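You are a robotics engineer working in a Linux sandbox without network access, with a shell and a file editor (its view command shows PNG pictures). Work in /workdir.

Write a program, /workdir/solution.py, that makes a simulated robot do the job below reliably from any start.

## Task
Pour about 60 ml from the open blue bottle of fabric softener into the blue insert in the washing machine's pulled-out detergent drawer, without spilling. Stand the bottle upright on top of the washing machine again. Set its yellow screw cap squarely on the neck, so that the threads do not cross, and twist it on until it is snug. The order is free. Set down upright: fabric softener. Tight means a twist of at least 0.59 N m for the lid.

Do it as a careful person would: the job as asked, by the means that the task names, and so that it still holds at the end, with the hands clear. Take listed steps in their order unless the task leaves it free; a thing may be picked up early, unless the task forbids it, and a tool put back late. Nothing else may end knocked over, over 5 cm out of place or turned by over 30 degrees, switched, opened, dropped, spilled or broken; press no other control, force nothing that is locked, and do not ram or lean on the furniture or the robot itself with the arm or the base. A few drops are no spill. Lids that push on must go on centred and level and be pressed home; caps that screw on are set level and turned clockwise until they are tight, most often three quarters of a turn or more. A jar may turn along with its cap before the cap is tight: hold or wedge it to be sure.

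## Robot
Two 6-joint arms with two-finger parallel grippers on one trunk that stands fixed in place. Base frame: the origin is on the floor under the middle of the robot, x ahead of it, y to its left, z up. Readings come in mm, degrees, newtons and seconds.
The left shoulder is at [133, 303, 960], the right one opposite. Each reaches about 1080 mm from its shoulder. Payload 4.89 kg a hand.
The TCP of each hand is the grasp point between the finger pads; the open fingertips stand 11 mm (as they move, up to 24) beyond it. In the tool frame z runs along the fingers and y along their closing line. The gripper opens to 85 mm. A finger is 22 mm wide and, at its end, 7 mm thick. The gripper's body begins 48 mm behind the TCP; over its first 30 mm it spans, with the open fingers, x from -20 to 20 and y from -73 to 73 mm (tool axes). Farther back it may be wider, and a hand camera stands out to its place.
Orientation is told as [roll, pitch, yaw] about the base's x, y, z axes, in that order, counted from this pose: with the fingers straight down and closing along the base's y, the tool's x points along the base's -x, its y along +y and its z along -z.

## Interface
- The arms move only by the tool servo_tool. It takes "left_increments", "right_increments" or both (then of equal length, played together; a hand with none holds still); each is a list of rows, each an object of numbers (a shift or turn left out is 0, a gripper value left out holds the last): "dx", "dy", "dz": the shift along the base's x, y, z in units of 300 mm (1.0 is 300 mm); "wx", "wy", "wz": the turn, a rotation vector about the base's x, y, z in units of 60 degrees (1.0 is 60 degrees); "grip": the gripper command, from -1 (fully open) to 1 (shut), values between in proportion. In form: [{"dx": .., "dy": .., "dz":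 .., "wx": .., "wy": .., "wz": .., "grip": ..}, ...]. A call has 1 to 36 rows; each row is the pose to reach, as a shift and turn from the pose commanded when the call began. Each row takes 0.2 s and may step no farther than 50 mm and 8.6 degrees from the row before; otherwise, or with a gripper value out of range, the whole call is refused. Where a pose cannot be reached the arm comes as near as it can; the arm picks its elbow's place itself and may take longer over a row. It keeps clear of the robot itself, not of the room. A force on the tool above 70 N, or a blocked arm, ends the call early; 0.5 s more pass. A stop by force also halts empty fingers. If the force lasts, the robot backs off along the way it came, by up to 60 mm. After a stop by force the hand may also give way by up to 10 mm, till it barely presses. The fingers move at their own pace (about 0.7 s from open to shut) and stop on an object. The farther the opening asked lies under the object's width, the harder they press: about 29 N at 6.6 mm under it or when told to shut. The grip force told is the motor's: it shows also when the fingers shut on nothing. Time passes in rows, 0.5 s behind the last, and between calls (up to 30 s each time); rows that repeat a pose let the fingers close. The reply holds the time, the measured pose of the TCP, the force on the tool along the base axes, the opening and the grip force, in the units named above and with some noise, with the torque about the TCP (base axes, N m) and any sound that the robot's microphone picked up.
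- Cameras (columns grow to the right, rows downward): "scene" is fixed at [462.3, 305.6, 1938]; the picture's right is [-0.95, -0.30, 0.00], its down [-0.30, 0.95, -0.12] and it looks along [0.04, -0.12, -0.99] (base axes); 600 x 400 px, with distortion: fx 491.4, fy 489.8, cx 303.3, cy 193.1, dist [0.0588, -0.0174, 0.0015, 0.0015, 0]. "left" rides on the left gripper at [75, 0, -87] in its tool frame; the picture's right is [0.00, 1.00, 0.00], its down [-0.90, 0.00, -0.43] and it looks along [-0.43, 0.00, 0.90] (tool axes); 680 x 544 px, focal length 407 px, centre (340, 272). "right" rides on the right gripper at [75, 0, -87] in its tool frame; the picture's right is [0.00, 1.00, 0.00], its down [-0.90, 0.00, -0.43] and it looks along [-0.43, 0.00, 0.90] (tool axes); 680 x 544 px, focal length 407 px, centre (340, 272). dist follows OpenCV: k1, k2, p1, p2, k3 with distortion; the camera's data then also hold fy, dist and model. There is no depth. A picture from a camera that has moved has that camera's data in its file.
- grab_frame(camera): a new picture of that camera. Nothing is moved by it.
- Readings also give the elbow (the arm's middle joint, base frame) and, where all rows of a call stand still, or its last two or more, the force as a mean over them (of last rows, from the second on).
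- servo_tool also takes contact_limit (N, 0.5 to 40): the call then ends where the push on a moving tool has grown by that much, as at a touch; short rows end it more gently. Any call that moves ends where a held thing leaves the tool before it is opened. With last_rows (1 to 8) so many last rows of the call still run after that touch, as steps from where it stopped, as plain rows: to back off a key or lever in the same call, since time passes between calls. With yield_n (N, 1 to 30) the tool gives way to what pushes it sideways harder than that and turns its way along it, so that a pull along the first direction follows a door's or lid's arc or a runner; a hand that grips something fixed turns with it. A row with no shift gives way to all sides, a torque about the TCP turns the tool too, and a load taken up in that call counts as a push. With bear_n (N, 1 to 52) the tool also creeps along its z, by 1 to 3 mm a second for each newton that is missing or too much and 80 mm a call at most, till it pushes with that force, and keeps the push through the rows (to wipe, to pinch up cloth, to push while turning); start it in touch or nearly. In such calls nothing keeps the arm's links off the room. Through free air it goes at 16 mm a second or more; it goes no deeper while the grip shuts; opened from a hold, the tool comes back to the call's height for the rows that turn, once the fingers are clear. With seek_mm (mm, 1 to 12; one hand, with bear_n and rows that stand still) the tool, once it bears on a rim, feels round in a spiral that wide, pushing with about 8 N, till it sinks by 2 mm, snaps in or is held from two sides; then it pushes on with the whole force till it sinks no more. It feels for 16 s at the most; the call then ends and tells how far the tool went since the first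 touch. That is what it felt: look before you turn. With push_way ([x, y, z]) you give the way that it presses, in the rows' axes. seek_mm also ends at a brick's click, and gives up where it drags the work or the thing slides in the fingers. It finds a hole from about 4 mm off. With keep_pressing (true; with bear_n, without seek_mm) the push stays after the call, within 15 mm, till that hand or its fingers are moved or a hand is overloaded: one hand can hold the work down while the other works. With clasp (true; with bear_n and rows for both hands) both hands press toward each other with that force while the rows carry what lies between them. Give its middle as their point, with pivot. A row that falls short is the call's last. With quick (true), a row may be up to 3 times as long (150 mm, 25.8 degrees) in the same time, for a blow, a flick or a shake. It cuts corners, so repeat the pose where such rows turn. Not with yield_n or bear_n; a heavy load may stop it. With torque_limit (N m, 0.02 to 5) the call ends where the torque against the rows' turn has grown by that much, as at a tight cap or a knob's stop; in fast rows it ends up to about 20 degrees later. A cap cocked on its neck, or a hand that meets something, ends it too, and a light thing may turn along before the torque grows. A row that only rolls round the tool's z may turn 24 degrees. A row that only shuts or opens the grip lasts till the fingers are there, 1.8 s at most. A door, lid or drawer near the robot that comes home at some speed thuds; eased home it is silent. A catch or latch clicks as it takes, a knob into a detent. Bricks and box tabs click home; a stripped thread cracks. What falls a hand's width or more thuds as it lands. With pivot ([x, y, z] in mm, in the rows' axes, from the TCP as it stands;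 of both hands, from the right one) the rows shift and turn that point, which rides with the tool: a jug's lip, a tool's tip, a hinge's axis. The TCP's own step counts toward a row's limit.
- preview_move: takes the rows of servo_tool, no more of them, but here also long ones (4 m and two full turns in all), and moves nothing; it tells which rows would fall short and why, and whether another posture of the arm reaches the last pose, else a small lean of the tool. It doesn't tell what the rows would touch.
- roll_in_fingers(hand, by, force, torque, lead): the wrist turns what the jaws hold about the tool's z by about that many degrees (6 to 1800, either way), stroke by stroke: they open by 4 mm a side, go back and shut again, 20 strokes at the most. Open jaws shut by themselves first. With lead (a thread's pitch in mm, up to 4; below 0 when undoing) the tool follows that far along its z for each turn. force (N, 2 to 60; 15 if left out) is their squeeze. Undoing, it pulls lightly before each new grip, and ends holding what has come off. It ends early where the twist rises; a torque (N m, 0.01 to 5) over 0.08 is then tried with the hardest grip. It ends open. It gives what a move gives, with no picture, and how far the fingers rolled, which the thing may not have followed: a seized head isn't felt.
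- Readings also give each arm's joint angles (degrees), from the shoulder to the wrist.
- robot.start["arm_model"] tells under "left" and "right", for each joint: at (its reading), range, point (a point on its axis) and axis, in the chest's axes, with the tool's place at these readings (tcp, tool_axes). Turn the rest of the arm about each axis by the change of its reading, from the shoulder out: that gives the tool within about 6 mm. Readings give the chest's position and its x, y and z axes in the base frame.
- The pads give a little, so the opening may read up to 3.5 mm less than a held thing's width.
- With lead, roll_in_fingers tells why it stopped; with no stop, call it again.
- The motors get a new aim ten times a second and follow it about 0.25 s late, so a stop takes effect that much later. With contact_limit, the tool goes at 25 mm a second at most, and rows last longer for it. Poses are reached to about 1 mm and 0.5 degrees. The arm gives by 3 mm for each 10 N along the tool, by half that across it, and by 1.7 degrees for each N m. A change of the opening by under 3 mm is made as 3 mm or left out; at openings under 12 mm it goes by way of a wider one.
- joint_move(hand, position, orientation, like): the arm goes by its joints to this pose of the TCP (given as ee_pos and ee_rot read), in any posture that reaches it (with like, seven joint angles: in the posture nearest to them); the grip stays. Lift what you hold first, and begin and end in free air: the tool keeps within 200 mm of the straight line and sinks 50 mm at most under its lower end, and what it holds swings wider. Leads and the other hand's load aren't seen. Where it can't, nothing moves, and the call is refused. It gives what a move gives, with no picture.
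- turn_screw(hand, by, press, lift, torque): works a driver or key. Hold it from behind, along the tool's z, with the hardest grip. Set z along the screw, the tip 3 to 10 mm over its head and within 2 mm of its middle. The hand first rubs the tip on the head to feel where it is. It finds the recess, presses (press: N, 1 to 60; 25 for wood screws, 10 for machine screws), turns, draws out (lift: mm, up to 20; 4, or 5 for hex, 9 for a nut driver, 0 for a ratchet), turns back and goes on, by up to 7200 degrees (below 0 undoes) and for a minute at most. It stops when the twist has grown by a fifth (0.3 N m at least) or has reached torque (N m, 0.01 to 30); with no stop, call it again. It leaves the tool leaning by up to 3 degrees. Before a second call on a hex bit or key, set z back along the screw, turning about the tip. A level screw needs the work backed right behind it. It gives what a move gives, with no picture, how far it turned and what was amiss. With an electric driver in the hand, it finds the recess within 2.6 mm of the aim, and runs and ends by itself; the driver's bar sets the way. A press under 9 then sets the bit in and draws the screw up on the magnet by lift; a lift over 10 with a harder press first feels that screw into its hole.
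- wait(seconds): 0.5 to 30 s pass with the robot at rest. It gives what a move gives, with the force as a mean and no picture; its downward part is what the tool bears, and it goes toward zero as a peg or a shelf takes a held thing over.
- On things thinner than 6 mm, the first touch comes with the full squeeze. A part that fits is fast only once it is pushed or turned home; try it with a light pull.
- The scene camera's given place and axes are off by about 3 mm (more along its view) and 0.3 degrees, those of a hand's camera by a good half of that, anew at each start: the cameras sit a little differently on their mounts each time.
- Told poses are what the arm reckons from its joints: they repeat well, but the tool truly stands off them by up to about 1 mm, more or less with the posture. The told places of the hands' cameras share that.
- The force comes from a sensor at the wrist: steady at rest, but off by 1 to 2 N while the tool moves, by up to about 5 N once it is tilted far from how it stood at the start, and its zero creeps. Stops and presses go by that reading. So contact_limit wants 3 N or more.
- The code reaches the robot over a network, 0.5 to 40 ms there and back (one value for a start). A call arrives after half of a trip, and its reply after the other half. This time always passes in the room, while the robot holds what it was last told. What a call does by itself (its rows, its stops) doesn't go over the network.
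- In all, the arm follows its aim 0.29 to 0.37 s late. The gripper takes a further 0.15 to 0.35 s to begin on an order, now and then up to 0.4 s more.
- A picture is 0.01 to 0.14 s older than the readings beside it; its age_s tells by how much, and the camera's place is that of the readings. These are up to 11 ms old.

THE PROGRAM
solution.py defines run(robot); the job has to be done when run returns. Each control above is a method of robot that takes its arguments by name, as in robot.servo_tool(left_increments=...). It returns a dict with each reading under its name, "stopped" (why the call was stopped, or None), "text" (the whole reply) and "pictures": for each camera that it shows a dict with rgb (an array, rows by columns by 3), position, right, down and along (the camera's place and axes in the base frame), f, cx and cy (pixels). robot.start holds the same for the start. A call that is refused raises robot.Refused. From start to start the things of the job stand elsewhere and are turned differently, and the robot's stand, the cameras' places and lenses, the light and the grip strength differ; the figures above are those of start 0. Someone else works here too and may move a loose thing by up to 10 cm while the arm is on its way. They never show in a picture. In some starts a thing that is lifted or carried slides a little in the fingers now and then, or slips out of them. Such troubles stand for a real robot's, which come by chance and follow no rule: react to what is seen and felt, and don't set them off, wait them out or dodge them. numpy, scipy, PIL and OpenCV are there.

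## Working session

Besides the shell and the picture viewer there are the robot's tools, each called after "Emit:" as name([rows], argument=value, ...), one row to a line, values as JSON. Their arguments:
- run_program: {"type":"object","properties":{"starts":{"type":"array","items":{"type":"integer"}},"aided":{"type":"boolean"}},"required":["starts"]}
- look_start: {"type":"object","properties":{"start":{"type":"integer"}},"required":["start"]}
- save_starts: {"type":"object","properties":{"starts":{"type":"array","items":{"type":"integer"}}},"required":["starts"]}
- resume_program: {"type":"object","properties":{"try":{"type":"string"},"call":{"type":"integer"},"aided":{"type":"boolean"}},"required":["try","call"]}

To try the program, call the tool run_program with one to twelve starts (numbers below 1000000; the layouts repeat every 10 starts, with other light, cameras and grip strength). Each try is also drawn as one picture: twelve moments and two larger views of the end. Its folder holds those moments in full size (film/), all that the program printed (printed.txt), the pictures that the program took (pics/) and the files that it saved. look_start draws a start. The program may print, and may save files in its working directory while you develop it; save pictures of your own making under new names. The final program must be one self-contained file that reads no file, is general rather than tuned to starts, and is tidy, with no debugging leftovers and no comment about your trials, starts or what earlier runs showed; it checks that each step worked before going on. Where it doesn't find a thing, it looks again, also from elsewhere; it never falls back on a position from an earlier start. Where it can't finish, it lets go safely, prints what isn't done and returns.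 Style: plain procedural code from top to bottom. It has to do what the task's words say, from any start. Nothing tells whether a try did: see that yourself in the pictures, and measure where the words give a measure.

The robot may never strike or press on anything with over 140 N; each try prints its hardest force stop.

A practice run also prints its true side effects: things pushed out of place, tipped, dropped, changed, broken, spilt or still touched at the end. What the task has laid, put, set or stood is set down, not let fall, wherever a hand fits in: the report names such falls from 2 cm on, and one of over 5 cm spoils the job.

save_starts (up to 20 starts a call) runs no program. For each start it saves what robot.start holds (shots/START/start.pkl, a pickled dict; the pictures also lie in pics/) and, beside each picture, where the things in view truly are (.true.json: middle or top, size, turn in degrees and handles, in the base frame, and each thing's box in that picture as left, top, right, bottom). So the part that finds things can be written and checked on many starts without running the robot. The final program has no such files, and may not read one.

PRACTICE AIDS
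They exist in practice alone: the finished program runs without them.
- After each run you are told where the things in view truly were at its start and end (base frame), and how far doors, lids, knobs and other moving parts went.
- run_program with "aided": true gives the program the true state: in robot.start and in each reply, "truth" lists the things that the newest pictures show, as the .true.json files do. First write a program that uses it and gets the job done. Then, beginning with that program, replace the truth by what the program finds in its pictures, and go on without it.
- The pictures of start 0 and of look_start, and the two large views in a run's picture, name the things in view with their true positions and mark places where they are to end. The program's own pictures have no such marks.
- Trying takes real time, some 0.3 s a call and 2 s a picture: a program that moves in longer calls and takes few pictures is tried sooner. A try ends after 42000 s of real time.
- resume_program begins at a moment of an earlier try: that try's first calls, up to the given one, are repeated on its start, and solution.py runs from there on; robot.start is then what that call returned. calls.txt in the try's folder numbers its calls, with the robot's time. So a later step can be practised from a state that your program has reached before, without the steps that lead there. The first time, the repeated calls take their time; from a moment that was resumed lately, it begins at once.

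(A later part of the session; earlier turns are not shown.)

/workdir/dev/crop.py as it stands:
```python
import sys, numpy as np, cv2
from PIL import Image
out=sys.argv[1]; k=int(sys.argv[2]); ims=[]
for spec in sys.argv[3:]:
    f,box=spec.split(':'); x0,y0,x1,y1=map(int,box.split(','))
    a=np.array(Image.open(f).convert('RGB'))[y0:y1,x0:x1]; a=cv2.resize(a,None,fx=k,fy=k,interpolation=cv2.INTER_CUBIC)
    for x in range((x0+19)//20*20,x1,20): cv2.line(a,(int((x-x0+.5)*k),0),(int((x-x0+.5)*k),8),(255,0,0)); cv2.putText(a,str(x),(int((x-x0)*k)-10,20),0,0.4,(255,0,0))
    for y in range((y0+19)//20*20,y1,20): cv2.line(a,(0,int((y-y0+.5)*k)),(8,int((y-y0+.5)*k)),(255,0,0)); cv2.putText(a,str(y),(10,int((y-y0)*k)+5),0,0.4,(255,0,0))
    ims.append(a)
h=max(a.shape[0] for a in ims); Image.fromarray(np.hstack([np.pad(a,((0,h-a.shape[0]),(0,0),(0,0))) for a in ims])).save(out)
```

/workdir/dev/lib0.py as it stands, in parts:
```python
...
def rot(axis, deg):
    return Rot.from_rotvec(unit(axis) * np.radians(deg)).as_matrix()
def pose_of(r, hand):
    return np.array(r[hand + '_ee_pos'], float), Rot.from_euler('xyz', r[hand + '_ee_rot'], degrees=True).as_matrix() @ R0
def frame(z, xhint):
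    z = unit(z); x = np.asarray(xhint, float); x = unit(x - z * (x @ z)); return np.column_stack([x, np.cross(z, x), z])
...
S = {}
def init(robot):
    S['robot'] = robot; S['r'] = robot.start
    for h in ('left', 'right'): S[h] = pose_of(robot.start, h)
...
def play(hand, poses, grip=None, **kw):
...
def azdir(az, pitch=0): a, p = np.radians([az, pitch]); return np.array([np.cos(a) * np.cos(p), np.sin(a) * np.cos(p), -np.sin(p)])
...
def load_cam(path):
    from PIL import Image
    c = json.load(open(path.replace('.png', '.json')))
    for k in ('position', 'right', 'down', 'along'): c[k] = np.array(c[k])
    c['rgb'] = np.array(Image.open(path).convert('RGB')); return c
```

View /workdir/dev/a.png

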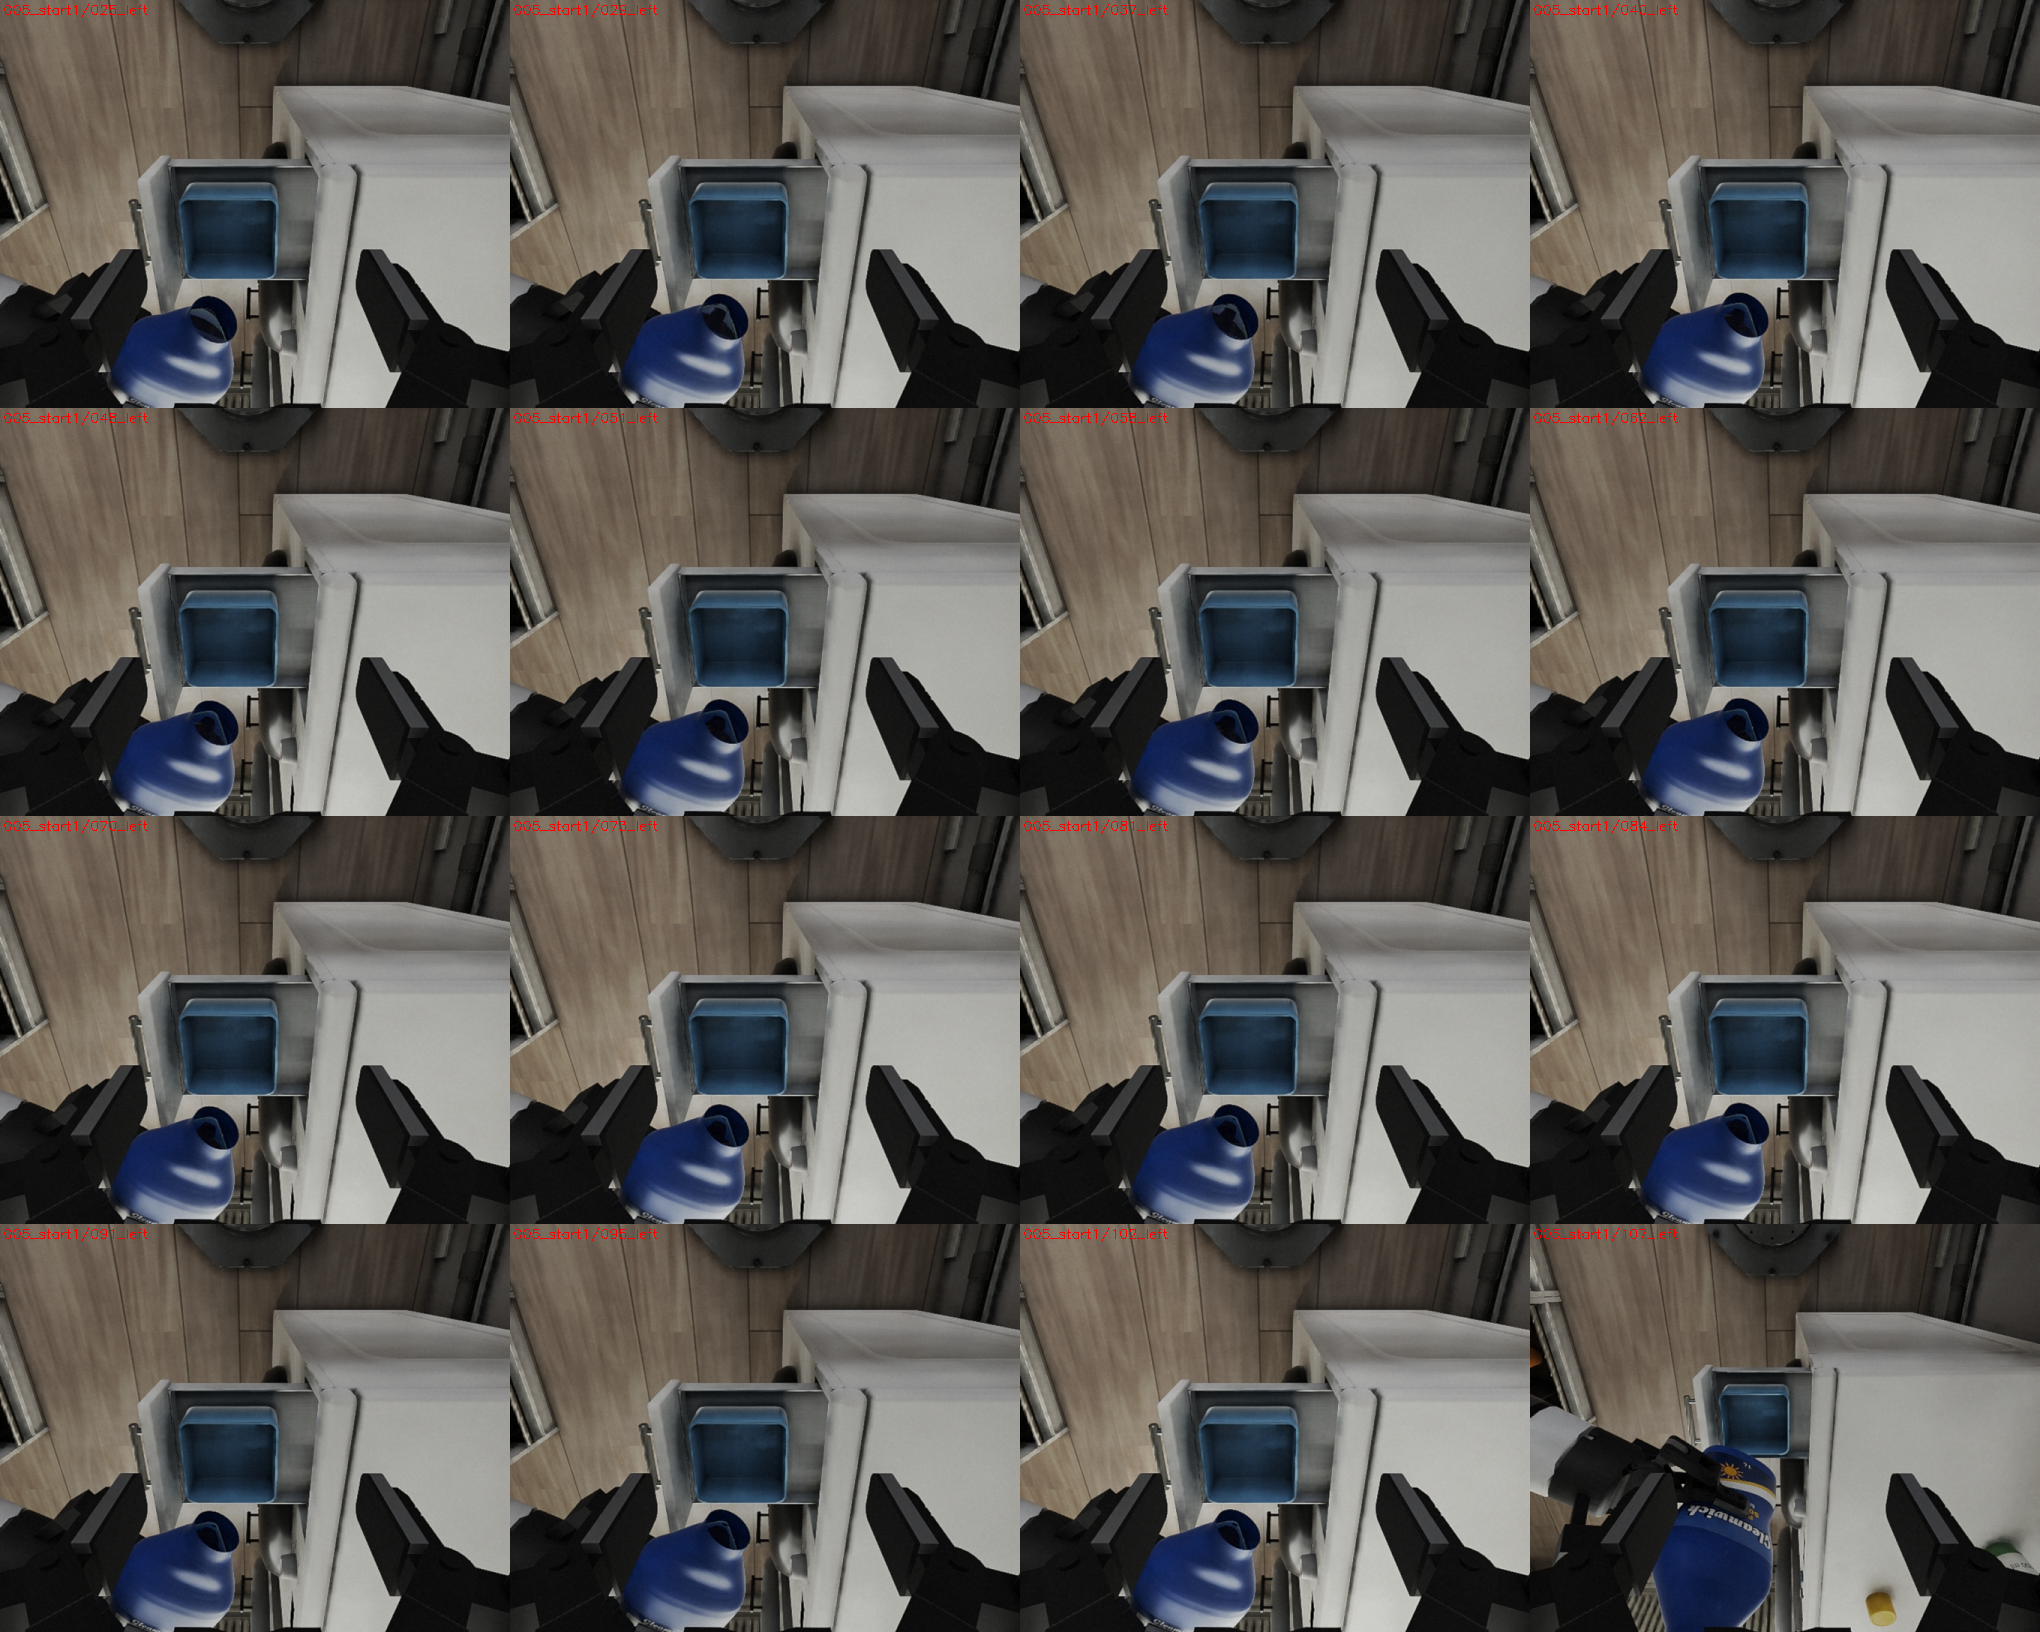

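```bash
cd /workdir; P=runs/005_start1/pics; python3 dev/crop.py dev/a.png 4 $P/025_left.png:220,370,340,480 $P/037_left.png:220,370,340,480 $P/048_left.png:220,370,340,480 $P/102_left.png:220,370,340,480; tail -8 runs/005_start1/calls.txt
cat > dev/e4.py <<'E'
def pour_pose(lipxy, az, tilt, lipz):
    R = rot(azdir(az), -tilt) @ frame(azdir(az), [0, 0, 1])
    side = frame(azdir(az), [0, 0, 1]).T @ azdir(az + 90)
    lip = np.array([122, 0, 8]) + 21.5 * side
    return np.array([*lipxy, lipz]) - R @ lip, R
def extra(r): return [l for l in r['text'].split('\n') if not l.startswith(('left', 'right', 'time', 'chest'))]
def run(robot):
    import time
    init(robot)
    lip = np.array([454, -8]) - 10 * azdir(150)[:2]
    for t in range(92, 112, 2):
        r = play('right', [pour_pose(lip, 58, t, 862)]); print(t, r['time_s'], r['right_contact_force'])
        f = []
        for k in range(6):
            r = robot.wait(seconds=0.5); print(t, r['time_s'], r['right_mean force'], r['right_torque'], r['right_ee_pos'], extra(r))
            f.append(r['right_mean force'][2])
        t0 = time.time(); g = robot.grab_frame(camera='left'); print('real', time.time() - t0)
        if f[-1] - f[0] > 0.12: break
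    for k in range(5):
        r = robot.wait(seconds=1); print(t, r['time_s'], r['right_mean force'], r['right_torque'], r['right_ee_pos'], extra(r))
    g = robot.grab_frame(camera='left')
E
cat dev/lib0.py dev/e4.py > solution.py
```

```text
80 116.0 s wait
81 118.5 s wait
82 121.0 s wait
83 121.0 s grab_frame
84 122.5 s servo_tool
85 129.2 s servo_tool
86 133.8 s wait
87 133.8 s grab_frame
```

View /workdir/dev/a.png

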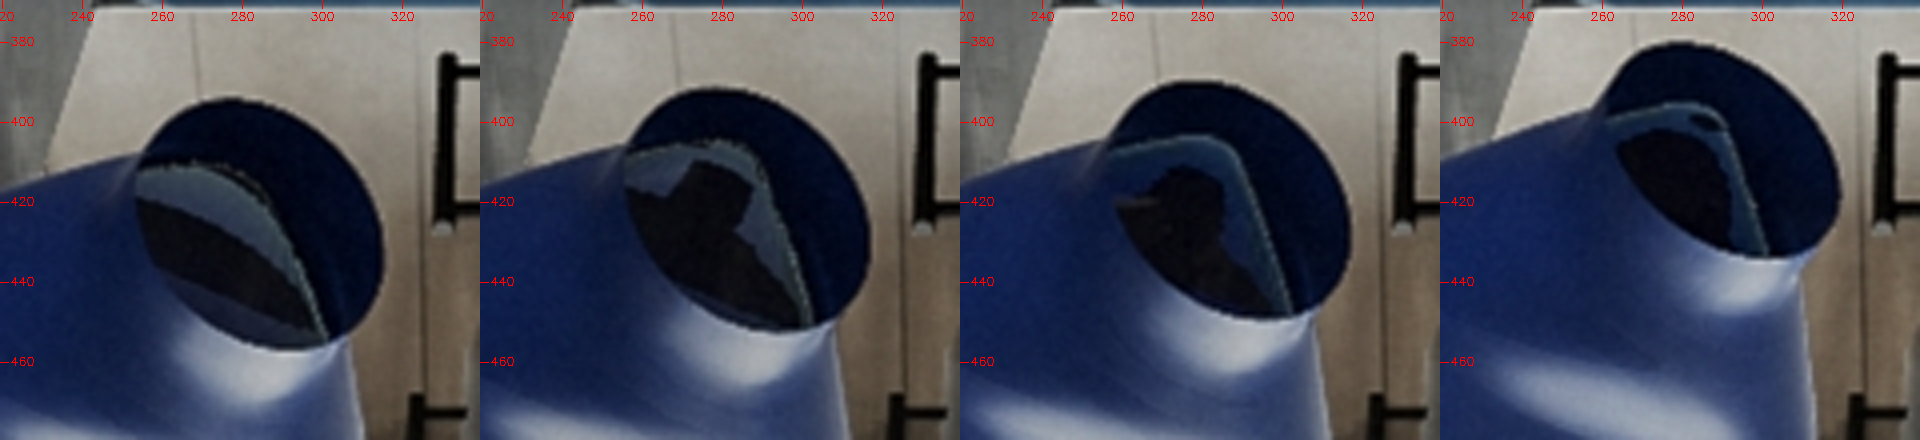

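Emit:
resume_program(try="005_start1", call=82, aided=true)

```text
start 1: the program ran to its end; ended at 136 s after 14 calls; force stops 0; side effects: fabric softener tipped; fabric softener is still touched; picture: runs/006_start1/film.png
truly, at the start (base frame, mm): fabric softener middle [568.0, 220.0, 981.0], turned -100.0 degrees; detergent insert middle [454.0, -8.0, 766.0], turned 0.0 degrees; washing machine top top [640.0, 310.0, 850.0], turned -90.0 degrees; gall soap bottle cap middle [672.0, 410.0, 1019.0], turned -90.0 degrees; gall soap bottle middle [672.0, 410.0, 938.0], turned -90.0 degrees
truly, at the end (base frame, mm): fabric softener middle [548.0, -67.0, 887.0], turned -122.0 degrees; detergent insert middle [454.0, -8.0, 766.0], turned 0.0 degrees; washing machine top top [640.0, 310.0, 850.0], turned -90.0 degrees; washing machine detergent drawer middle [454.0, -33.0, 763.0], slid to 170.0 (shut 0.0, open 170.0); washing machine programme dial middle [633.0, 68.0, 779.0], turned to 0.0 degrees (shut 0.0, open 300.0); lid middle [800.0, 220.0, 868.0], turned -90.0 degrees; washing machine door middle [638.0, 61.0, 510.0], turned to 0.0 degrees (shut 0.0, open 125.0)
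truly, parts that move: washing machine programme dial turns from 0 (shut) to 300 (open) degrees: 0 at the start, 0 to 0 on the way, 0 at the end; washing machine detergent drawer slides from 0 (shut) to 170 (open) mm: 170 at the start, 170 to 170 on the way, 170 at the end; washing machine start key slides from 0 (shut) to 2 (open) mm: -0 at the start, -0 to -0 on the way, -0 at the end; washing machine power key slides from 0 (shut) to 2 (open) mm: -0 at the start, -0 to -0 on the way, -0 at the end; washing machine door turns from 0 (shut) to 125 (open) degrees: 0 at the start, 0 to 0 on the way, 0 at the end
92 121.9 [-0.6, 1.6, -3.6]
92 122.9 [-0.5, 1.45, -3.59] [-0.17, 0.01, -0.2] [561.2, -84.5, 887.7] []
92 124.0 [-0.5, 1.42, -3.33] [-0.17, 0.0, -0.22] [561.2, -84.5, 887.7] []
92 125.0 [-0.5, 1.43, -3.16] [-0.17, 0.01, -0.2] [561.2, -84.5, 887.7] []
92 126.0 [-0.49, 1.42, -2.99] [-0.15, 0.0, -0.22] [561.2, -84.5, 887.7] []
92 127.0 [-0.49, 1.43, -2.87] [-0.18, 0.02, -0.21] [561.2, -84.5, 887.8] []
92 128.0 [-0.48, 1.42, -2.76] [-0.16, 0.0, -0.24] [561.2, -84.5, 887.8] []
real 1.4903080463409424
92 129.5 [-0.5, 1.43, -2.76] [-0.16, 0.01, -0.24] [561.2, -84.5, 887.8] []
92 131.0 [-0.48, 1.41, -2.77] [-0.16, 0.0, -0.22] [561.2, -84.5, 887.8] []
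92 132.5 [-0.49, 1.42, -2.78] [-0.16, 0.0, -0.22] [561.2, -84.5, 887.8] []
92 134.0 [-0.51, 1.43, -2.77] [-0.15, 0.0, -0.23] [561.2, -84.5, 887.8] []
92 135.5 [-0.53, 1.39, -2.73] [-0.17, 0.01, -0.2] [561.2, -84.5, 887.8] []
```

```bash
cd /workdir; ls runs; R=$(ls -d runs/* | tail -1); cut -c1-220 $R/printed.txt; ls $R/pics
```

```text
002_start1
003_start1
004_start1
005_start1
006_start1
92 121.9 [-0.6, 1.6, -3.6]
92 122.9 [-0.5, 1.45, -3.59] [-0.17, 0.01, -0.2] [561.2, -84.5, 887.7] []
92 124.0 [-0.5, 1.42, -3.33] [-0.17, 0.0, -0.22] [561.2, -84.5, 887.7] []
92 125.0 [-0.5, 1.43, -3.16] [-0.17, 0.01, -0.2] [561.2, -84.5, 887.7] []
92 126.0 [-0.49, 1.42, -2.99] [-0.15, 0.0, -0.22] [561.2, -84.5, 887.7] []
92 127.0 [-0.49, 1.43, -2.87] [-0.18, 0.02, -0.21] [561.2, -84.5, 887.8] []
92 128.0 [-0.48, 1.42, -2.76] [-0.16, 0.0, -0.24] [561.2, -84.5, 887.8] []
real 1.4903080463409424
92 129.5 [-0.5, 1.43, -2.76] [-0.16, 0.01, -0.24] [561.2, -84.5, 887.8] []
92 131.0 [-0.48, 1.41, -2.77] [-0.16, 0.0, -0.22] [561.2, -84.5, 887.8] []
92 132.5 [-0.49, 1.42, -2.78] [-0.16, 0.0, -0.22] [561.2, -84.5, 887.8] []
92 134.0 [-0.51, 1.43, -2.77] [-0.15, 0.0, -0.23] [561.2, -84.5, 887.8] []
92 135.5 [-0.53, 1.39, -2.73] [-0.17, 0.01, -0.2] [561.2, -84.5, 887.8] []
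111_left.json
111_left.png
118_left.json
118_left.png
```

```bash
cd /workdir; P=runs/006_start1/pics; python3 dev/crop.py dev/a.png 3 $P/111_left.png:150,200,420,500 $P/118_left.png:150,200,420,500 runs/005_start1/pics/102_left.png:150,200,420,500; ls -la --time-style=full-iso runs/006_start1 runs/006_start1/pics runs/005_start1/pics | cut -c30-120 | head -40
```

```text
96 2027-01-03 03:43:46.349339332 +0000 .
96 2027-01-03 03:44:18.886185167 +0000 ..
92 1970-01-01 00:00:00.000000000 +0000 000_left.json
25 1970-01-01 00:00:00.000000000 +0000 000_left.png
95 1970-01-01 00:00:00.000000000 +0000 000_right.json
83 1970-01-01 00:00:00.000000000 +0000 000_right.png
72 1970-01-01 00:00:00.000000000 +0000 000_scene.json
67 1970-01-01 00:00:00.000000000 +0000 000_scene.png
92 1970-01-01 00:00:00.000000000 +0000 014_left.json
40 1970-01-01 00:00:00.000000000 +0000 014_left.png
90 1970-01-01 00:00:00.000000000 +0000 018_left.json
93 1970-01-01 00:00:00.000000000 +0000 018_left.png
90 1970-01-01 00:00:00.000000000 +0000 025_left.json
39 1970-01-01 00:00:00.000000000 +0000 025_left.png
89 1970-01-01 00:00:00.000000000 +0000 029_left.json
85 1970-01-01 00:00:00.000000000 +0000 029_left.png
90 1970-01-01 00:00:00.000000000 +0000 037_left.json
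24 1970-01-01 00:00:00.000000000 +0000 037_left.png
90 1970-01-01 00:00:00.000000000 +0000 040_left.json
46 1970-01-01 00:00:00.000000000 +0000 040_left.png
90 1970-01-01 00:00:00.000000000 +0000 048_left.json
20 1970-01-01 00:00:00.000000000 +0000 048_left.png
90 1970-01-01 00:00:00.000000000 +0000 051_left.json
56 1970-01-01 00:00:00.000000000 +0000 051_left.png
90 1970-01-01 00:00:00.000000000 +0000 058_left.json
80 1970-01-01 00:00:00.000000000 +0000 058_left.png
90 1970-01-01 00:00:00.000000000 +0000 062_left.json
00 1970-01-01 00:00:00.000000000 +0000 062_left.png
90 1970-01-01 00:00:00.000000000 +0000 070_left.json
21 1970-01-01 00:00:00.000000000 +0000 070_left.png
90 1970-01-01 00:00:00.000000000 +0000 073_left.json
82 1970-01-01 00:00:00.000000000 +0000 073_left.png
89 1970-01-01 00:00:00.000000000 +0000 081_left.json
46 1970-01-01 00:00:00.000000000 +0000 081_left.png
90 1970-01-01 00:00:00.000000000 +0000 084_left.json
24 1970-01-01 00:00:00.000000000 +0000 084_left.png
89 1970-01-01 00:00:00.000000000 +0000 091_left.json
06 1970-01-01 00:00:00.000000000 +0000 091_left.png
```

View /workdir/dev/a.png

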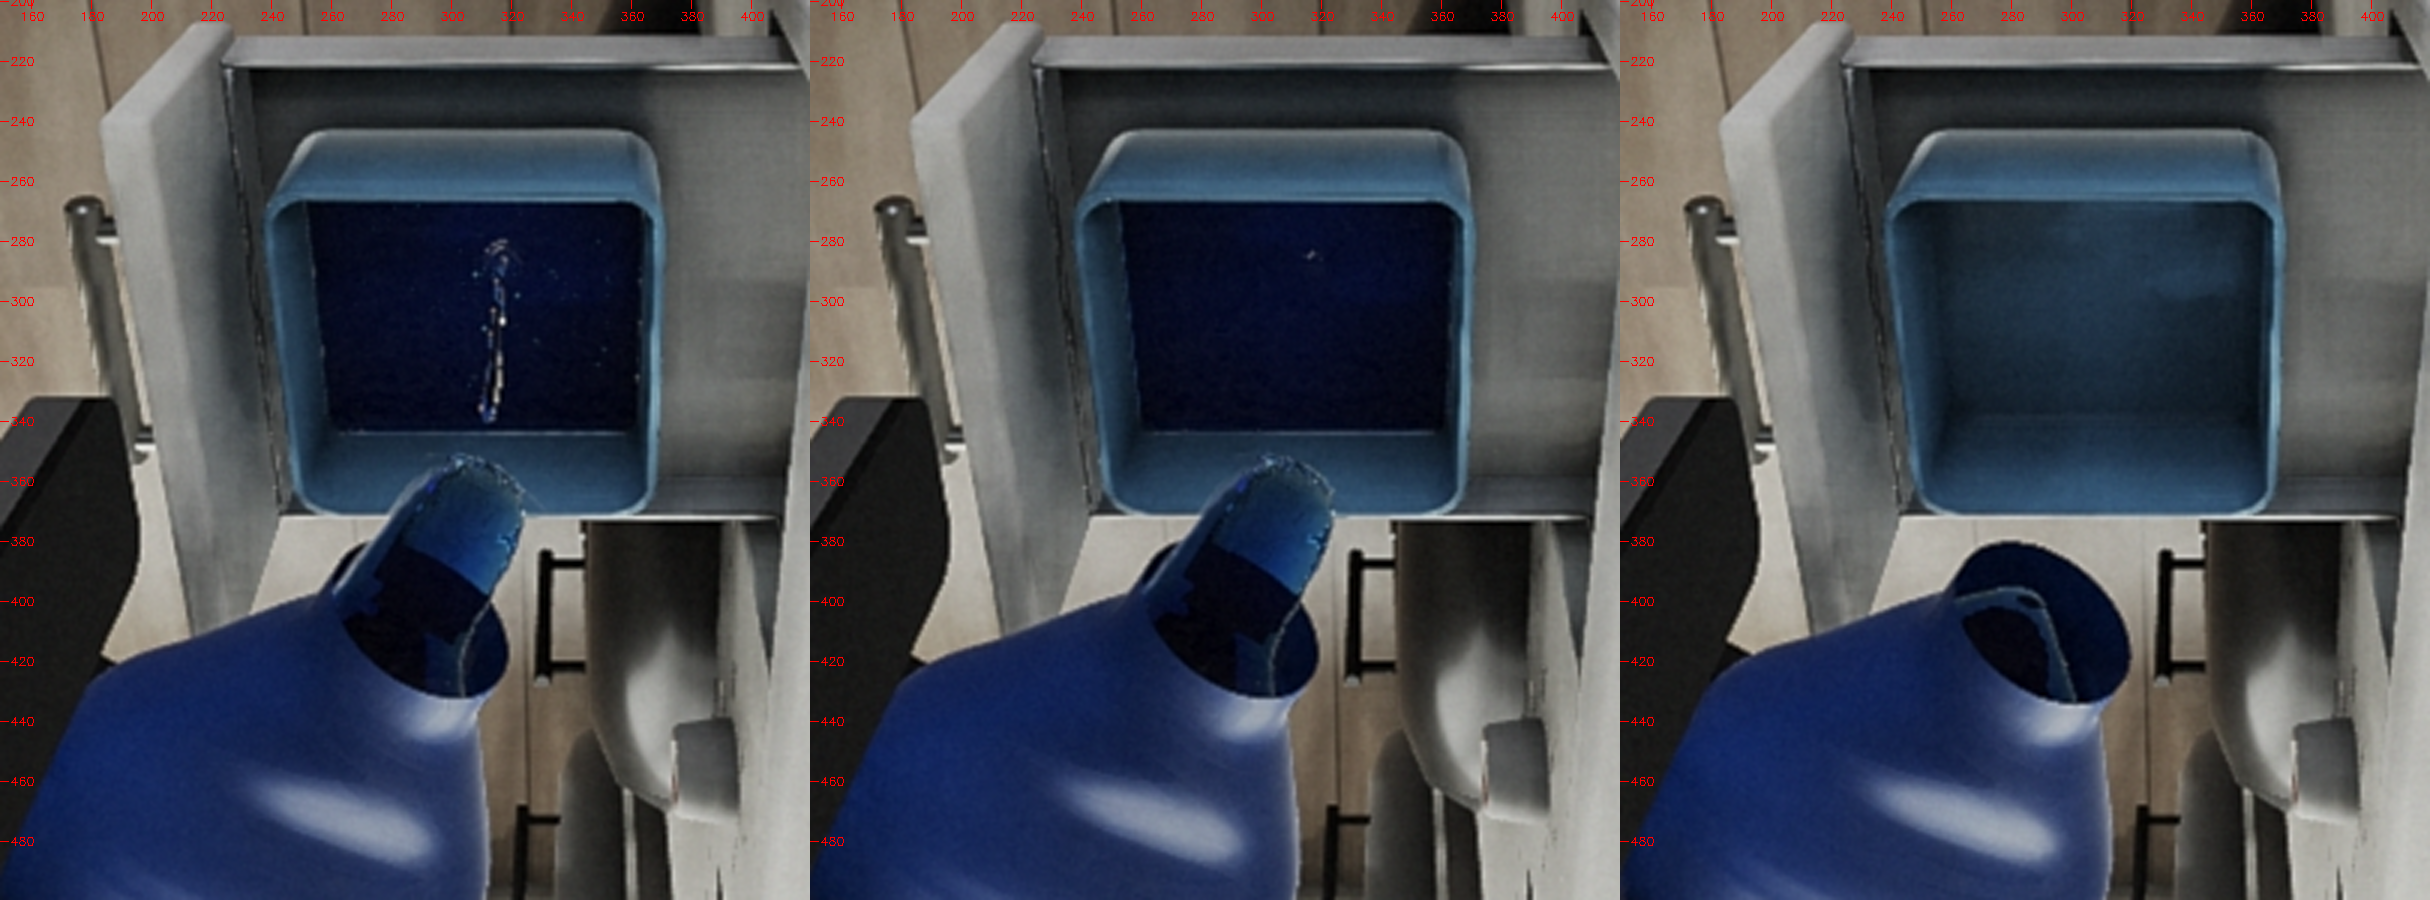

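View /workdir/runs/006_start1/film.png

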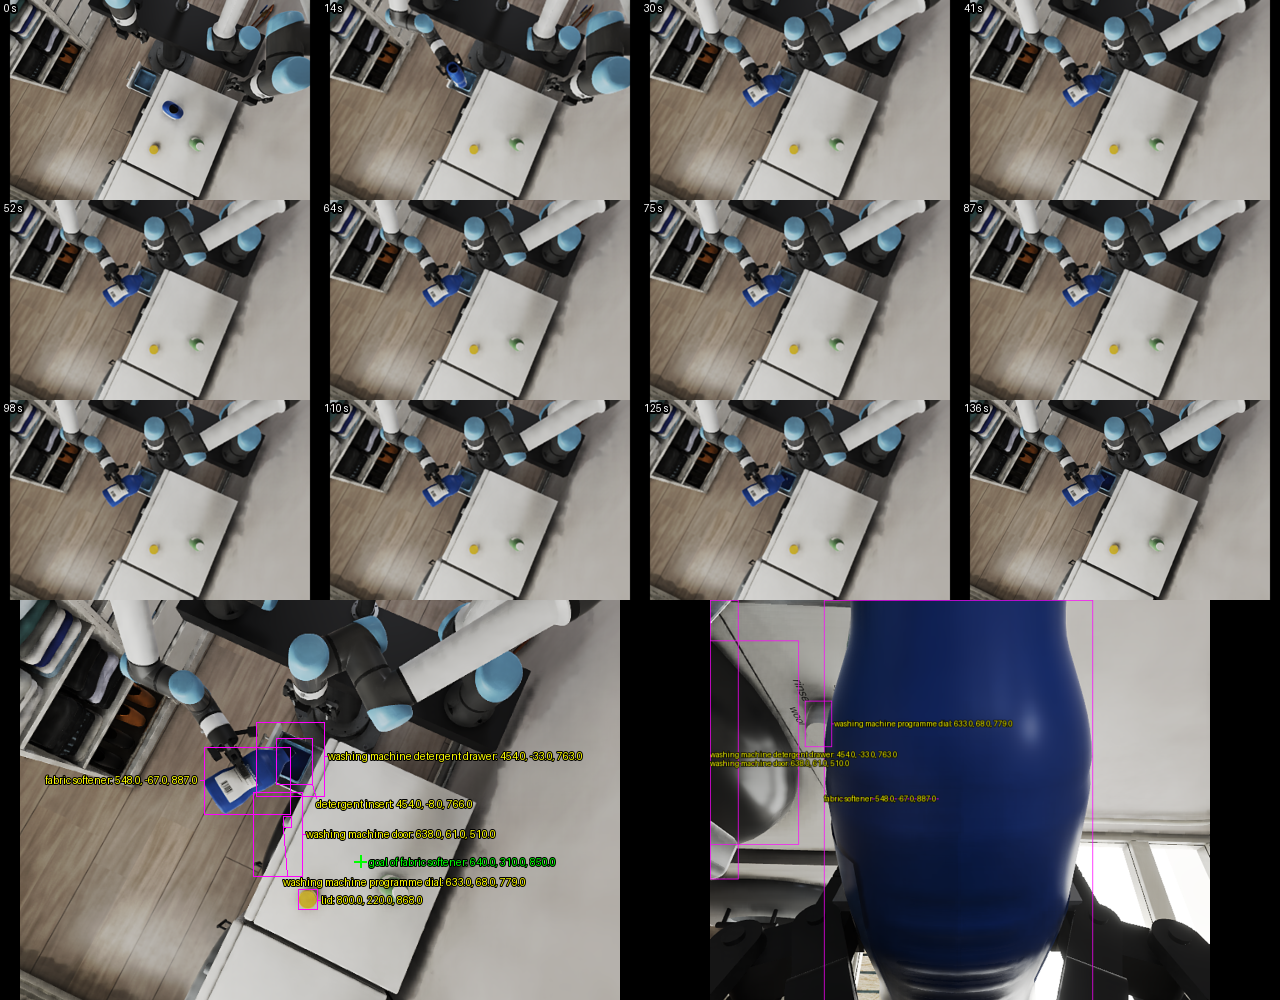

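```bash
cd /workdir; cat > dev/e4.py <<'E'
def pour_pose(lipxy, az, tilt, lipz):
    R = rot(azdir(az), -tilt) @ frame(azdir(az), [0, 0, 1])
    side = frame(azdir(az), [0, 0, 1]).T @ azdir(az + 90)
    lip = np.array([122, 0, 8]) + 21.5 * side
    return np.array([*lipxy, lipz]) - R @ lip, R
def extra(r): return [l for l in r['text'].split('\n') if not l.startswith(('left', 'right', 'time', 'chest'))]
def tilt_of(r): return np.degrees(np.arccos(pose_of(r, 'right')[1][2, 0]))
def run(robot):
    import time
    init(robot); T0 = time.time(); print(time.ctime())
    lip = np.array([454, -8]) - 10 * azdir(150)[:2]
    S['right'] = pour_pose(lip, 58, 90, 862)
    for t in np.arange(90.15, 92.3, 0.15):
        r = play('right', [pour_pose(lip, 58, t, 862)]); print('%.2f' % t, r['time_s'], r['right_contact_force'], 'tilt %.2f' % tilt_of(r), 'real %.1f' % (time.time() - T0))
        f = []
        for k in range(14):
            r = robot.wait(seconds=0.5); print('     ', r['time_s'], r['right_mean force'], r['right_contact_force'][2], 'tilt %.2f' % tilt_of(r), extra(r))
            f.append(r['right_mean force'][2])
            if k >= 2 and f[-1] - f[-3] < 0.04: break
        g = robot.grab_frame(camera='left'); print('real %.1f' % (time.time() - T0))
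    print(time.ctime())
E
cat dev/lib0.py dev/e4.py > solution.py
```

```text
(no output)
```

Emit:
resume_program(try="005_start1", call=82, aided=true)

```text
start 1: the program ran to its end; ended at 184 s after 79 calls; force stops 0; side effects: fabric softener tipped; fabric softener is still touched; picture: runs/007_start1/film.png
truly, at the start (base frame, mm): fabric softener middle [568.0, 220.0, 981.0], turned -100.0 degrees; detergent insert middle [454.0, -8.0, 766.0], turned 0.0 degrees; washing machine top top [640.0, 310.0, 850.0], turned -90.0 degrees; gall soap bottle cap middle [672.0, 410.0, 1019.0], turned -90.0 degrees; gall soap bottle middle [672.0, 410.0, 938.0], turned -90.0 degrees
truly, at the end (base frame, mm): fabric softener middle [548.0, -67.0, 887.0], turned -122.0 degrees; detergent insert middle [454.0, -8.0, 766.0], turned 0.0 degrees; washing machine top top [640.0, 310.0, 850.0], turned -90.0 degrees; washing machine detergent drawer middle [454.0, -33.0, 763.0], slid to 170.0 (shut 0.0, open 170.0); washing machine programme dial middle [633.0, 68.0, 779.0], turned to 0.0 degrees (shut 0.0, open 300.0); lid middle [800.0, 220.0, 868.0], turned -90.0 degrees; washing machine door middle [638.0, 61.0, 510.0], turned to 0.0 degrees (shut 0.0, open 125.0)
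truly, parts that move: washing machine detergent drawer slides from 0 (shut) to 170 (open) mm: 170 at the start, 170 to 170 on the way, 170 at the end; washing machine programme dial turns from 0 (shut) to 300 (open) degrees: 0 at the start, 0 to 0 on the way, 0 at the end; washing machine door turns from 0 (shut) to 125 (open) degrees: 0 at the start, 0 to 0 on the way, 0 at the end
4.22] -4.2 tilt 90.50 []
      140.7 [-0.95, 1.04, -4.22] -4.2 tilt 90.50 []
real 58.2
90.90 141.6 [-0.8, 1.5, -3.9] tilt 91.10 real 115.5
      142.6 [-0.64, 1.31, -3.81] -3.8 tilt 91.10 []
      143.6 [-0.63, 1.32, -3.64] -3.5 tilt 91.10 []
      144.6 [-0.6, 1.32, -3.5] -3.6 tilt 91.10 []
      145.6 [-0.58, 1.33, -3.37] -3.4 tilt 91.10 []
      146.6 [-0.59, 1.32, -3.35] -3.4 tilt 91.10 []
      147.6 [-0.61, 1.3, -3.34] -3.1 tilt 91.10 []
real 748.3
91.05 148.5 [-0.7, 1.4, -3.3] tilt 91.10 real 750.6
      149.5 [-0.58, 1.3, -3.31] -3.2 tilt 91.10 []
      150.5 [-0.6, 1.26, -3.33] -3.2 tilt 91.10 []
      151.5 [-0.58, 1.29, -3.34] -3.3 tilt 91.10 []
real 758.4
91.20 152.4 [-0.5, 1.3, -3.5] tilt 91.10 real 760.5
      153.4 [-0.61, 1.26, -3.31] -3.4 tilt 91.10 []
      154.4 [-0.61, 1.29, -3.31] -3.3 tilt 91.10 []
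      155.4 [-0.6, 1.28, -3.35] -3.3 tilt 91.10 []
real 768.8
91.35 156.3 [-0.7, 1.3, -3.3] tilt 91.10 real 771.1
      157.3 [-0.63, 1.3, -3.34] -3.2 tilt 91.10 []
      158.4 [-0.62, 1.28, -3.32] -3.3 tilt 91.10 []
      159.4 [-0.65, 1.29, -3.33] -3.4 tilt 91.10 []
real 779.1
91.50 160.3 [-0.6, 1.3, -3.5] tilt 91.10 real 781.6
      161.3 [-0.61, 1.28, -3.26] -3.1 tilt 91.10 []
      162.3 [-0.62, 1.28, -3.06] -3.1 tilt 91.10 []
      163.3 [-0.63, 1.31, -3.08] -3.1 tilt 91.10 []
      164.3 [-0.64, 1.29, -3.08] -3.0 tilt 91.10 []
real 793.1
91.65 165.2 [-0.3, 1.1, -3.2] tilt 91.80 real 795.4
      166.2 [-0.36, 1.09, -3.19] -3.2 tilt 91.80 []
      167.2 [-0.37, 1.08, -3.18] -3.2 tilt 91.80 []
      168.2 [-0.38, 1.11, -3.17] -3.2 tilt 91.80 []
real 803.3
91.80 169.1 [-0.1, 1.1, -3.3] tilt 91.80 real 805.5
      170.1 [-0.34, 1.11, -3.17] -3.3 tilt 91.80 []
      171.1 [-0.34, 1.12, -3.17] -3.2 tilt 91.80 []
      172.1 [-0.35, 1.09, -3.17] -3.2 tilt 91.80 []
real 813.7
91.95 173.0 [-0.5, 1.5, -3.3] tilt 91.80 real 816.0
      174.0 [-0.49, 1.46, -3.29] -3.2 tilt 91.80 []
      175.1 [-0.51, 1.48, -3.3] -3.3 tilt 91.80 []
      176.1 [-0.51, 1.46, -3.29] -3.3 tilt 91.80 []
real 824.1
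92.10 177.0 [-0.4, 1.6, -3.2] tilt 91.80 real 826.2
      178.0 [-0.51, 1.45, -3.3] -3.4 tilt 91.80 []
      179.0 [-0.51, 1.49, -3.29] -3.4 tilt 91.80 []
      180.0 [-0.5, 1.47, -3.29] -3.3 tilt 91.80 []
real 834.2
92.25 180.9 [-0.8, 1.2, -3.7] tilt 92.20 real 836.4
      181.9 [-0.86, 1.22, -3.61] -3.8 tilt 92.20 []
      182.9 [-0.84, 1.22, -3.63] -3.7 tilt 92.20 []
      183.9 [-0.87, 1.24, -3.63] -3.6 tilt 92.20 []
real 844.4
Sun Jan  3 04:28:47 2027
```

```bash
cd /workdir; R=$(ls -d runs/* | tail -1); cut -c1-220 $R/printed.txt; ls $R/pics/*.png
```

```text
Sun Jan  3 04:14:42 2027
90.15 121.9 [-0.2, 1.6, -4.0] tilt 90.00 real 3.2
      122.9 [-0.38, 1.59, -4.14] -4.0 tilt 90.00 []
      123.9 [-0.39, 1.57, -4.14] -4.1 tilt 90.00 []
      124.9 [-0.39, 1.58, -4.15] -4.0 tilt 90.00 []
real 12.2
90.30 125.9 [-0.9, 1.6, -3.9] tilt 90.50 real 15.2
      126.9 [-0.94, 1.51, -4.1] -4.2 tilt 90.50 []
      127.9 [-0.92, 1.49, -4.09] -4.1 tilt 90.50 []
      128.9 [-0.96, 1.48, -4.12] -4.1 tilt 90.50 []
real 24.4
90.45 129.8 [-0.9, 1.5, -4.1] tilt 90.50 real 26.9
      130.8 [-0.92, 1.47, -4.13] -4.4 tilt 90.50 []
      131.8 [-0.94, 1.48, -4.13] -4.4 tilt 90.50 []
      132.8 [-0.92, 1.51, -4.15] -4.2 tilt 90.50 []
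real 35.9
90.60 133.7 [-1.0, 1.2, -4.3] tilt 90.50 real 38.2
      134.7 [-0.94, 1.0, -4.23] -4.3 tilt 90.50 []
      135.7 [-0.96, 1.0, -4.23] -4.1 tilt 90.50 []
      136.7 [-0.98, 1.0, -4.23] -4.2 tilt 90.50 []
real 46.8
90.75 137.7 [-0.9, 1.1, -4.2] tilt 90.50 real 49.3
      138.7 [-1.0, 1.04, -4.25] -4.2 tilt 90.50 []
      139.7 [-0.96, 1.02, -4.22] -4.2 tilt 90.50 []
      140.7 [-0.95, 1.04, -4.22] -4.2 tilt 90.50 []
real 58.2
90.90 141.6 [-0.8, 1.5, -3.9] tilt 91.10 real 115.5
      142.6 [-0.64, 1.31, -3.81] -3.8 tilt 91.10 []
      143.6 [-0.63, 1.32, -3.64] -3.5 tilt 91.10 []
      144.6 [-0.6, 1.32, -3.5] -3.6 tilt 91.10 []
      145.6 [-0.58, 1.33, -3.37] -3.4 tilt 91.10 []
      146.6 [-0.59, 1.32, -3.35] -3.4 tilt 91.10 []
      147.6 [-0.61, 1.3, -3.34] -3.1 tilt 91.10 []
real 748.3
91.05 148.5 [-0.7, 1.4, -3.3] tilt 91.10 real 750.6
      149.5 [-0.58, 1.3, -3.31] -3.2 tilt 91.10 []
      150.5 [-0.6, 1.26, -3.33] -3.2 tilt 91.10 []
      151.5 [-0.58, 1.29, -3.34] -3.3 tilt 91.10 []
real 758.4
91.20 152.4 [-0.5, 1.3, -3.5] tilt 91.10 real 760.5
      153.4 [-0.61, 1.26, -3.31] -3.4 tilt 91.10 []
      154.4 [-0.61, 1.29, -3.31] -3.3 tilt 91.10 []
      155.4 [-0.6, 1.28, -3.35] -3.3 tilt 91.10 []
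real 768.8
91.35 156.3 [-0.7, 1.3, -3.3] tilt 91.10 real 771.1
      157.3 [-0.63, 1.3, -3.34] -3.2 tilt 91.10 []
      158.4 [-0.62, 1.28, -3.32] -3.3 tilt 91.10 []
      159.4 [-0.65, 1.29, -3.33] -3.4 tilt 91.10 []
real 779.1
91.50 160.3 [-0.6, 1.3, -3.5] tilt 91.10 real 781.6
      161.3 [-0.61, 1.28, -3.26] -3.1 tilt 91.10 []
      162.3 [-0.62, 1.28, -3.06] -3.1 tilt 91.10 []
      163.3 [-0.63, 1.31, -3.08] -3.1 tilt 91.10 []
      164.3 [-0.64, 1.29, -3.08] -3.0 tilt 91.10 []
real 793.1
91.65 165.2 [-0.3, 1.1, -3.2] tilt 91.80 real 795.4
      166.2 [-0.36, 1.09, -3.19] -3.2 tilt 91.80 []
      167.2 [-0.37, 1.08, -3.18] -3.2 tilt 91.80 []
      168.2 [-0.38, 1.11, -3.17] -3.2 tilt 91.80 []
real 803.3
91.80 169.1 [-0.1, 1.1, -3.3] tilt 91.80 real 805.5
      170.1 [-0.34, 1.11, -3.17] -3.3 tilt 91.80 []
      171.1 [-0.34, 1.12, -3.17] -3.2 tilt 91.80 []
      172.1 [-0.35, 1.09, -3.17] -3.2 tilt 91.80 []
real 813.7
91.95 173.0 [-0.5, 1.5, -3.3] tilt 91.80 real 816.0
      174.0 [-0.49, 1.46, -3.29] -3.2 tilt 91.80 []
      175.1 [-0.51, 1.48, -3.3] -3.3 tilt 91.80 []
      176.1 [-0.51, 1.46, -3.29] -3.3 tilt 91.80 []
real 824.1
92.10 177.0 [-0.4, 1.6, -3.2] tilt 91.80 real 826.2
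      178.0 [-0.51, 1.45, -3.3] -3.4 tilt 91.80 []
      179.0 [-0.51, 1.49, -3.29] -3.4 tilt 91.80 []
      180.0 [-0.5, 1.47, -3.29] -3.3 tilt 91.80 []
real 834.2
92.25 180.9 [-0.8, 1.2, -3.7] tilt 92.20 real 836.4
      181.9 [-0.86, 1.22, -3.61] -3.8 tilt 92.20 []
      182.9 [-0.84, 1.22, -3.63] -3.7 tilt 92.20 []
      183.9 [-0.87, 1.24, -3.63] -3.6 tilt 92.20 []
real 844.4
Sun Jan  3 04:28:47 2027
runs/007_start1/pics/109_left.png
runs/007_start1/pics/114_left.png
runs/007_start1/pics/120_left.png
runs/007_start1/pics/125_left.png
runs/007_start1/pics/131_left.png
runs/007_start1/pics/140_left.png
runs/007_start1/pics/145_left.png
runs/007_start1/pics/151_left.png
runs/007_start1/pics/156_left.png
runs/007_start1/pics/163_left.png
runs/007_start1/pics/168_left.png
runs/007_start1/pics/173_left.png
runs/007_start1/pics/179_left.png
runs/007_start1/pics/184_left.png
runs/007_start1/pics/190_left.png
```

```bash
cd /workdir; P=runs/007_start1/pics; python3 dev/crop.py dev/a.png 3 $P/131_left.png:220,240,380,460 $P/140_left.png:220,240,380,460 $P/156_left.png:220,240,380,460 $P/163_left.png:220,240,380,460 $P/190_left.png:220,240,380,460
python3 - <<'E'
import sys,glob; sys.path.insert(0,'/workdir/dev')
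from lib0 import *
for f in sorted(glob.glob('/workdir/runs/007_start1/pics/*.png'))+['/workdir/runs/006_start1/pics/118_left.png']:
    c=load_cam(f); col=c['rgb'][330:352,270:300].astype(float).mean(1)
    print(f[-24:],np.round(col[:,1]).astype(int))
print(c['position'],c['along'])
E
```

```text
start1/pics/109_left.png [35 36 35 34 34 32 30 32 39 42 38 40 37 39 39 41 42 42 43 44 46 48]
start1/pics/114_left.png [34 33 32 32 32 31 29 31 36 39 36 38 35 37 38 39 40 40 41 42 44 46]
start1/pics/120_left.png [36 35 34 33 33 32 31 33 38 41 38 39 37 38 39 41 40 41 43 43 46 47]
start1/pics/125_left.png [33 32 32 31 31 30 29 30 35 38 35 36 34 36 36 37 38 39 40 41 43 45]
start1/pics/131_left.png [30 29 28 28 28 28 27 28 32 36 32 33 30 33 34 34 35 36 37 37 39 41]
start1/pics/140_left.png [19 21 22 22 22 22 22 23 25 29 34 40 34 35 38 39 39 40 41 41 43 48]
start1/pics/145_left.png [21 22 22 22 24 25 24 26 28 33 37 41 37 38 40 40 41 42 44 45 47 50]
start1/pics/151_left.png [19 20 20 21 22 22 21 23 25 29 34 37 35 36 37 38 38 39 41 42 44 46]
start1/pics/156_left.png [18 19 19 19 21 22 21 22 24 29 34 38 33 34 36 37 38 38 39 40 42 44]
start1/pics/163_left.png [21 22 23 23 24 25 24 26 28 33 38 44 39 39 41 42 43 44 45 46 47 49]
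start1/pics/168_left.png [20 21 22 22 23 24 23 24 27 32 38 42 37 37 39 40 41 42 43 44 46 48]
start1/pics/173_left.png [21 21 23 23 24 24 23 25 26 32 38 41 36 38 40 41 41 42 43 44 46 48]
start1/pics/179_left.png [19 20 22 22 22 23 22 25 25 30 36 39 35 36 38 39 39 39 41 42 44 46]
start1/pics/184_left.png [19 20 21 21 22 22 22 23 25 29 34 38 34 35 38 38 39 40 41 41 44 47]
start1/pics/190_left.png [19 20 21 21 22 22 22 25 25 30 35 39 35 36 38 39 39 40 42 43 45 47]
start1/pics/118_left.png [10  9  8  8  8  8  9 10  9  9  8  9 12 25 50 42 42 42 43 44 46 49]
[ 264.3   20.3 1086.9] [ 0.43 -0.   -0.9 ]
```

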